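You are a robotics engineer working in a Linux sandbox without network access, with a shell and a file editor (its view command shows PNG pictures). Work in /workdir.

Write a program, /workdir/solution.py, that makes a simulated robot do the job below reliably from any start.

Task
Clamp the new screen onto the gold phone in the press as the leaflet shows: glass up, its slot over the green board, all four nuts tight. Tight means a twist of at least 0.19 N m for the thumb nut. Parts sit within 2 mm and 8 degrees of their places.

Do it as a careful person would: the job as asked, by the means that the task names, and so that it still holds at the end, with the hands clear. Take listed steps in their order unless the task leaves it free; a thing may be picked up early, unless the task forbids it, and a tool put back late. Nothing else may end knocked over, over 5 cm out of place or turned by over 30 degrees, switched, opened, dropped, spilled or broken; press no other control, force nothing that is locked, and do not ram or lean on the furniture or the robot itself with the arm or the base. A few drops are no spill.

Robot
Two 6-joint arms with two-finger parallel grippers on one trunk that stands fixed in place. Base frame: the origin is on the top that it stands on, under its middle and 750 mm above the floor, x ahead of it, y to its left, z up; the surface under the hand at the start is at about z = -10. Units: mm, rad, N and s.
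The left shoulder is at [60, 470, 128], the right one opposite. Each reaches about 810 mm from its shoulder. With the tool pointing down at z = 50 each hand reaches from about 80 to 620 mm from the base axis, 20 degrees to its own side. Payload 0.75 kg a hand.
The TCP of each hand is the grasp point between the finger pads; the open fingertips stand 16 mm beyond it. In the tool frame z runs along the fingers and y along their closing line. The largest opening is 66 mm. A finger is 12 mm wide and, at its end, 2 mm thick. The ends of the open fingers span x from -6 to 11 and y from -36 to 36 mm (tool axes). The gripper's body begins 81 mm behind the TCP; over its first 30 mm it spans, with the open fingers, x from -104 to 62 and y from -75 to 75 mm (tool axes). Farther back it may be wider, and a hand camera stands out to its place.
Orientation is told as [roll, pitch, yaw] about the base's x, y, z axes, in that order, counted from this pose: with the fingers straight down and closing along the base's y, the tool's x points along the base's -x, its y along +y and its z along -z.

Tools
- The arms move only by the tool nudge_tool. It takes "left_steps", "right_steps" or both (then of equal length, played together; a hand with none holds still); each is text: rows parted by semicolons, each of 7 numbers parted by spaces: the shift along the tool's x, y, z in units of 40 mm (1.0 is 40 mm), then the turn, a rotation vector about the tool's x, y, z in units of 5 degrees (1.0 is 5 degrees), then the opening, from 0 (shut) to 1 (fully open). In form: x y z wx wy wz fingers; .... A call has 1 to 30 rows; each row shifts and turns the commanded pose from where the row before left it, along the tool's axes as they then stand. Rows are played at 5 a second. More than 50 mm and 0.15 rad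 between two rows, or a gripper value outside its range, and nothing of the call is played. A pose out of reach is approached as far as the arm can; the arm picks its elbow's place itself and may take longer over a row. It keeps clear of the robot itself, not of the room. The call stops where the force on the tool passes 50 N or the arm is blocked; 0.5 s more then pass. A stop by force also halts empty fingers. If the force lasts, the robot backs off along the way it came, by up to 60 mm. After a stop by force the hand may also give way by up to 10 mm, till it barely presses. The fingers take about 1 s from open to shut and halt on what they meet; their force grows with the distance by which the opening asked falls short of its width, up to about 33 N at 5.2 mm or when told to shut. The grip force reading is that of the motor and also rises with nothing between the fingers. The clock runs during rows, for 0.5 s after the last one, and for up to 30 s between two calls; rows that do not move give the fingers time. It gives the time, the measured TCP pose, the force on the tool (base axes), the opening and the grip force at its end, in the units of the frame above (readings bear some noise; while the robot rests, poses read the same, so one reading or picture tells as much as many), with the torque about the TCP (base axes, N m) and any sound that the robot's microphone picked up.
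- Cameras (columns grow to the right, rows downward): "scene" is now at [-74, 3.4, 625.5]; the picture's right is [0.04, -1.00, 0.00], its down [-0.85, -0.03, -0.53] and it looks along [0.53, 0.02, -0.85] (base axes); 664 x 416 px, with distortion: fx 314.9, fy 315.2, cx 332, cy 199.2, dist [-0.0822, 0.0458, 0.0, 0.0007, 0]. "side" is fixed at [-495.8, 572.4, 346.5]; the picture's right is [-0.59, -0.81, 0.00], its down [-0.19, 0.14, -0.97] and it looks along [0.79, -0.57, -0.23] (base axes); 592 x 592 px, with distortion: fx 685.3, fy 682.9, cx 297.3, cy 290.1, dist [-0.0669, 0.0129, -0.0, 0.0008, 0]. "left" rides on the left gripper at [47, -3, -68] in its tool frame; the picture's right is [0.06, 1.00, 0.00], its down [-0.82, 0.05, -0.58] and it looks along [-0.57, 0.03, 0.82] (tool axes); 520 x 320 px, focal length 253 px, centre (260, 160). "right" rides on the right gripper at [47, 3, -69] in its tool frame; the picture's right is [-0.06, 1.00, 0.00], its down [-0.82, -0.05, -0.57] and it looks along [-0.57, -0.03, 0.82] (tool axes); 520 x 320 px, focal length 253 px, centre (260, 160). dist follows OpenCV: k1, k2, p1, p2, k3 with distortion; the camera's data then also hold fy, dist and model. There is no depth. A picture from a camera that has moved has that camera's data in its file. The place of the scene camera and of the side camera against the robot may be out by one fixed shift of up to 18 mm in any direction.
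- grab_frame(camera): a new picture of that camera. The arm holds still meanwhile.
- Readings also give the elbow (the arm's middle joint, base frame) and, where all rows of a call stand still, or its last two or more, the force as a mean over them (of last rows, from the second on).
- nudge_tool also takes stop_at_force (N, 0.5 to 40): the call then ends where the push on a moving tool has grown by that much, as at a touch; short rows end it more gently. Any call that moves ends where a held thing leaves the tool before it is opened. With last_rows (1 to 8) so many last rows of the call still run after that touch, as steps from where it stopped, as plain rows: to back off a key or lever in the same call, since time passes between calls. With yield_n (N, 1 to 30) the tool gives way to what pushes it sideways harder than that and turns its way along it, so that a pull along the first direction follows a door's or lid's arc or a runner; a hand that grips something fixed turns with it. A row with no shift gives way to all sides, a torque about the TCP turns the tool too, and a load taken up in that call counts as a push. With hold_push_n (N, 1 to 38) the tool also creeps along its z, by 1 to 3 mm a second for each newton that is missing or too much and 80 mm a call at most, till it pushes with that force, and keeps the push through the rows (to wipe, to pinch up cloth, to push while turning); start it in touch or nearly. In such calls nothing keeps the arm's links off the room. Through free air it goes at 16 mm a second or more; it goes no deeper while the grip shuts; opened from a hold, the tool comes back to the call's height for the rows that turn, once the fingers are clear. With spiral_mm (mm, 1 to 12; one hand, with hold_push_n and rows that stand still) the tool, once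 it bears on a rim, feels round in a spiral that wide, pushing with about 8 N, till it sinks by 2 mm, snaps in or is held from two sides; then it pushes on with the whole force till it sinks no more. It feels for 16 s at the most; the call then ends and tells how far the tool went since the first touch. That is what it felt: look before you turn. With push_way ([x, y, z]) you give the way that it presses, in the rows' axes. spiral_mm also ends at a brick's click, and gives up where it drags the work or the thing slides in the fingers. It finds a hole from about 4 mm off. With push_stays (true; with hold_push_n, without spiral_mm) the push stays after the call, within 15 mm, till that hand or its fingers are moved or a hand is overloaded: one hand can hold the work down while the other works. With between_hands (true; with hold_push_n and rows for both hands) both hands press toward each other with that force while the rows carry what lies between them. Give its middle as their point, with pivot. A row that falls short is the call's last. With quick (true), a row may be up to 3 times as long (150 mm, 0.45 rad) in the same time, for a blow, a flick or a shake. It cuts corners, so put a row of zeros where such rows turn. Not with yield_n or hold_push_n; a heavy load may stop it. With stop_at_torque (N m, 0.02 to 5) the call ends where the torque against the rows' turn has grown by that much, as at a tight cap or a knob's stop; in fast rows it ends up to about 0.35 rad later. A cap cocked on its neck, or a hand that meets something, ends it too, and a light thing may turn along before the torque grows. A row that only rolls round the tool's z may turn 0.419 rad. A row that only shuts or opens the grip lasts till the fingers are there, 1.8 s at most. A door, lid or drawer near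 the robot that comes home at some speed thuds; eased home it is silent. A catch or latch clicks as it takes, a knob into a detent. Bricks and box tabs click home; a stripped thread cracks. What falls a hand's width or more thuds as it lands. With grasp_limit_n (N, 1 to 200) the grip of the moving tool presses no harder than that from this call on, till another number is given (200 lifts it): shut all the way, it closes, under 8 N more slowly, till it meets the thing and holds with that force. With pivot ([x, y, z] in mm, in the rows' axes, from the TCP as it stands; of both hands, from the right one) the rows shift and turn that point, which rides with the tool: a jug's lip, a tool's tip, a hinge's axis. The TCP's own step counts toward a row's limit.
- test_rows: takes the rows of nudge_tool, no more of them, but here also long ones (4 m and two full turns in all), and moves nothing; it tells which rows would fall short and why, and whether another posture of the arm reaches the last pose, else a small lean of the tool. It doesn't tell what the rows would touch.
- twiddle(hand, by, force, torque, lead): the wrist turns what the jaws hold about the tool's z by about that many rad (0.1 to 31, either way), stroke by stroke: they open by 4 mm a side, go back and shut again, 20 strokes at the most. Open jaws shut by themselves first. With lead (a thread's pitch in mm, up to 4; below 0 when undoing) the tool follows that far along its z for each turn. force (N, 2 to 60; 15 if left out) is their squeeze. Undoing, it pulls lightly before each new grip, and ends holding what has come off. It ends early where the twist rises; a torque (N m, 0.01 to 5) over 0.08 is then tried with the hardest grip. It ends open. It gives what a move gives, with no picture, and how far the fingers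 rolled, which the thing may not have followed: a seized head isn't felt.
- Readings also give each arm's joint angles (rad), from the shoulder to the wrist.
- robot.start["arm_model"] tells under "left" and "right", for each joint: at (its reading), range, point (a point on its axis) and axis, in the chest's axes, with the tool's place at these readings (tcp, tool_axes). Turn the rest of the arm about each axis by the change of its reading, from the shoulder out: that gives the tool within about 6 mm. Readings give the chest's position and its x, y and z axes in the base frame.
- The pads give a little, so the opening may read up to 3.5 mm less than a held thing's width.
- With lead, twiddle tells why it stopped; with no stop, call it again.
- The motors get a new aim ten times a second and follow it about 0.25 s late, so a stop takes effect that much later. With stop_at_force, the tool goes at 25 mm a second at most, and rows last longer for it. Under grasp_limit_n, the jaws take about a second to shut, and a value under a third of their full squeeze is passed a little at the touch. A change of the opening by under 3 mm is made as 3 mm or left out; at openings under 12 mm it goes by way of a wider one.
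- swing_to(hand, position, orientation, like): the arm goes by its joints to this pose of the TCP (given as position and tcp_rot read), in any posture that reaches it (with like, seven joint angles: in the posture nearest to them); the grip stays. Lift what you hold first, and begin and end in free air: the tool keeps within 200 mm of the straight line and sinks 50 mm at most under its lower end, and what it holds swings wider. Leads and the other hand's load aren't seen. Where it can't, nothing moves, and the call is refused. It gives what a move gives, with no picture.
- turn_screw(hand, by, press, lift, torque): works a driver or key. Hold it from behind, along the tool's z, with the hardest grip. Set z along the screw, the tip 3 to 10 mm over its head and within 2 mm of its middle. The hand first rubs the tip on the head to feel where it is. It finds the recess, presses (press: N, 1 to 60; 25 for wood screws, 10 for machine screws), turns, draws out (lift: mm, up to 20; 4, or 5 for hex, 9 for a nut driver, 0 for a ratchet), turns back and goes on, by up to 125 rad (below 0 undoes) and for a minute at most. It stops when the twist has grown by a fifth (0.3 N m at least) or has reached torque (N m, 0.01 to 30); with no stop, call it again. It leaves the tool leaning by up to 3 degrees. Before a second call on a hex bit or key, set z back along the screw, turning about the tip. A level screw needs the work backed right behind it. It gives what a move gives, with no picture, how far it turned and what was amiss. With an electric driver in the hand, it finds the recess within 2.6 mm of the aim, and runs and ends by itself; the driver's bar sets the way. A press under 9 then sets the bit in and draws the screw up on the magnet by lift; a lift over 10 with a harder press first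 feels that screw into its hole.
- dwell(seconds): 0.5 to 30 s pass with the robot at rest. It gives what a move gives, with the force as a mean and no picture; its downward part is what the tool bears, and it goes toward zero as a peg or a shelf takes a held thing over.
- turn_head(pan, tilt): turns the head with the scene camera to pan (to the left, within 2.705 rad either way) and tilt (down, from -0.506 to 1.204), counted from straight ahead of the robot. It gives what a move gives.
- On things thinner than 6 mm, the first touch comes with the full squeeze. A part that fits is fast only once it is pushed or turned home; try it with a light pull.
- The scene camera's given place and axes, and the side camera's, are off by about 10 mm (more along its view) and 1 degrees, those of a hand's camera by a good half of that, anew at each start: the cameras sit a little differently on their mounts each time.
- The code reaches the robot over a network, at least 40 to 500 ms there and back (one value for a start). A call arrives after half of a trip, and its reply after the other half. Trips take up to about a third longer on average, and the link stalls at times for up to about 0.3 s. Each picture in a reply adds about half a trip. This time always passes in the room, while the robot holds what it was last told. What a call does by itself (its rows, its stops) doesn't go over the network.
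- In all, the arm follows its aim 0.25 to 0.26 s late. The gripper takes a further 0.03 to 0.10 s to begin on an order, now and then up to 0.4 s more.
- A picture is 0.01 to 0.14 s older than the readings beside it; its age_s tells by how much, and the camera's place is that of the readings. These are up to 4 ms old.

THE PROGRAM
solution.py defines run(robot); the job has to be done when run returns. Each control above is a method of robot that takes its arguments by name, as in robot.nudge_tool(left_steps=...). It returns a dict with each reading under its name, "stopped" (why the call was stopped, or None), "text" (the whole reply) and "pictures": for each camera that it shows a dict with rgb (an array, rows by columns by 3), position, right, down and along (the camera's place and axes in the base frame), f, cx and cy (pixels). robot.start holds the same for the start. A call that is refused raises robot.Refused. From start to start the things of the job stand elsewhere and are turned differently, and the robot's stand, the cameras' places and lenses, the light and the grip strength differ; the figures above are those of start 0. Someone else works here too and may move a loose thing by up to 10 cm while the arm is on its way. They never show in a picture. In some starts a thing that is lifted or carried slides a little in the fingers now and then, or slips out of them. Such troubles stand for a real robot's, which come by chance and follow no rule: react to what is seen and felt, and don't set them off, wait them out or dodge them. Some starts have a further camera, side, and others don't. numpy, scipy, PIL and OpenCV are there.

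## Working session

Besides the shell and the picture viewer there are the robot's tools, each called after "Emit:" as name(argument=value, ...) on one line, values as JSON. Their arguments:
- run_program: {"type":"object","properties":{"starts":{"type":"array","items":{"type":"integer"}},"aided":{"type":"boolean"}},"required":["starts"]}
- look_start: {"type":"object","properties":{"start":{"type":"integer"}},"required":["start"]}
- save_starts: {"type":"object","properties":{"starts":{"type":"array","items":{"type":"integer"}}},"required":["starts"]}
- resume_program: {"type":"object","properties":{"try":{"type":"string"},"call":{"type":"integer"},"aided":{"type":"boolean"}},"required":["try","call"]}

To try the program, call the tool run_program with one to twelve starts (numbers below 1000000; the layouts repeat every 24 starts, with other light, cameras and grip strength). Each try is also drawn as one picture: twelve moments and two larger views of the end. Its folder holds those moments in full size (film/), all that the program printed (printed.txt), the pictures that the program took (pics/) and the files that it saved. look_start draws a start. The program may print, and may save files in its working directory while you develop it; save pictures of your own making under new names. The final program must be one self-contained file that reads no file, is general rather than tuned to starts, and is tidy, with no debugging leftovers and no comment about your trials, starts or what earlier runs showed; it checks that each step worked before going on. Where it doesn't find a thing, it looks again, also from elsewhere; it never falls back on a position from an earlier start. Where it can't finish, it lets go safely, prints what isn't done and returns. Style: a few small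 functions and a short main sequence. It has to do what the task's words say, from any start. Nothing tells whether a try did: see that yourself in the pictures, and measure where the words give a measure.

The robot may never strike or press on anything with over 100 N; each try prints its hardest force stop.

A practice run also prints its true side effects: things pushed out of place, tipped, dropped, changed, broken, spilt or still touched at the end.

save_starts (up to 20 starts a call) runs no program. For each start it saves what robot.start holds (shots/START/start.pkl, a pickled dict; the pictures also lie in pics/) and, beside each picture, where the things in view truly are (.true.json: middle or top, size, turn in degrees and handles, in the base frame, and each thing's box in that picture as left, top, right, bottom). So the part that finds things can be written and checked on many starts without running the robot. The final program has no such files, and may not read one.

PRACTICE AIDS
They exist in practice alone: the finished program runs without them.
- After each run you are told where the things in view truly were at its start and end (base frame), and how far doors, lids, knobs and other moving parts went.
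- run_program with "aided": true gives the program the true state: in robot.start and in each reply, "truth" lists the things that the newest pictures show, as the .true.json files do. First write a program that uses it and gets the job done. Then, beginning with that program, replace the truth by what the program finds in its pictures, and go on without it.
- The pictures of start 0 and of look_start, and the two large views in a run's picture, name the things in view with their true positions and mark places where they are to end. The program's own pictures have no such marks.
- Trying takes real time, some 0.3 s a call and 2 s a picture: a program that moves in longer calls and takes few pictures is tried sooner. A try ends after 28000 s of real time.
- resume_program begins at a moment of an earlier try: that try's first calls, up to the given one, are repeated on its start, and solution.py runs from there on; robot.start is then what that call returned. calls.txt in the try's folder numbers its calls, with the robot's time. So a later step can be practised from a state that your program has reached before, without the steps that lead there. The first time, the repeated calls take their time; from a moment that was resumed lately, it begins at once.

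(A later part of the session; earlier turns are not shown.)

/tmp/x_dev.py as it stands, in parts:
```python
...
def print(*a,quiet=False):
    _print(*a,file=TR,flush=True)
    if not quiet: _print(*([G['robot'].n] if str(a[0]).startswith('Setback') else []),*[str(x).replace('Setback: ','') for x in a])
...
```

```bash
cd /workdir; ls src dev; ls -dt runs/* | head -16; wc -l src/*
```

```text
dev

src:
a_core.py
b_find.py
c_calib.py
d_world.py
e_plan.py
f_act.py
g_nuts.py
h_job.py
runs/076_start207
runs/076_start205
runs/076_start202
runs/076_start206
runs/076_start208
runs/076_start201
runs/076_start213
runs/076_start193
runs/076_start203
runs/076_start199
runs/076_start204
runs/076_start215
runs/075_start155
runs/074_start155
runs/073_start168
runs/073_start188
  627 src/a_core.py
   78 src/b_find.py
   98 src/c_calib.py
  405 src/d_world.py
  125 src/e_plan.py
  316 src/f_act.py
  249 src/g_nuts.py
   90 src/h_job.py
 1988 total
```

```bash
cd /workdir; cat src_075/*.py | cmp - solution.py && echo "identical to tested source"; python -c "import solution; print(callable(solution.run))"; grep -nE "open\(|pickle|np\.load|imread|imwrite|truth" solution.py | head; tail -32 solution.py
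```

```text
identical to tested source
True
            print("Setback: %s." % trouble)
    raise Trouble("a step failed again and again")


def clamp(bench):
    for _ in range(90):
        advance(bench)
        if len(bench.tight) == COUNTS["nut"]:
            let_go(bench)
            return bench.take_stock("peg")
    raise Trouble("the work keeps coming undone")


def report(bench):
    left = ["a %s is not in its place" % part for part in filter(bench.missing, SEATS)]
    left += ["the nuts are not all tight"] * (len(bench.tight) < COUNTS["nut"])
    print("Not done: %s." % "; ".join(left) if left else "The screen is clamped and all four nuts are tight.")


def run(robot):
    try:
        bench = Bench(robot)
    except (Trouble, robot.Refused) as trouble:
        return print("Nothing is done, since %s." % trouble)
    try:
        clamp(bench)
    except (Trouble, robot.Refused) as trouble:
        print("Stopping, since %s." % trouble)
    with suppress(Trouble, robot.Refused):
        let_go(bench)
        bench.use(None)
    report(bench)
```

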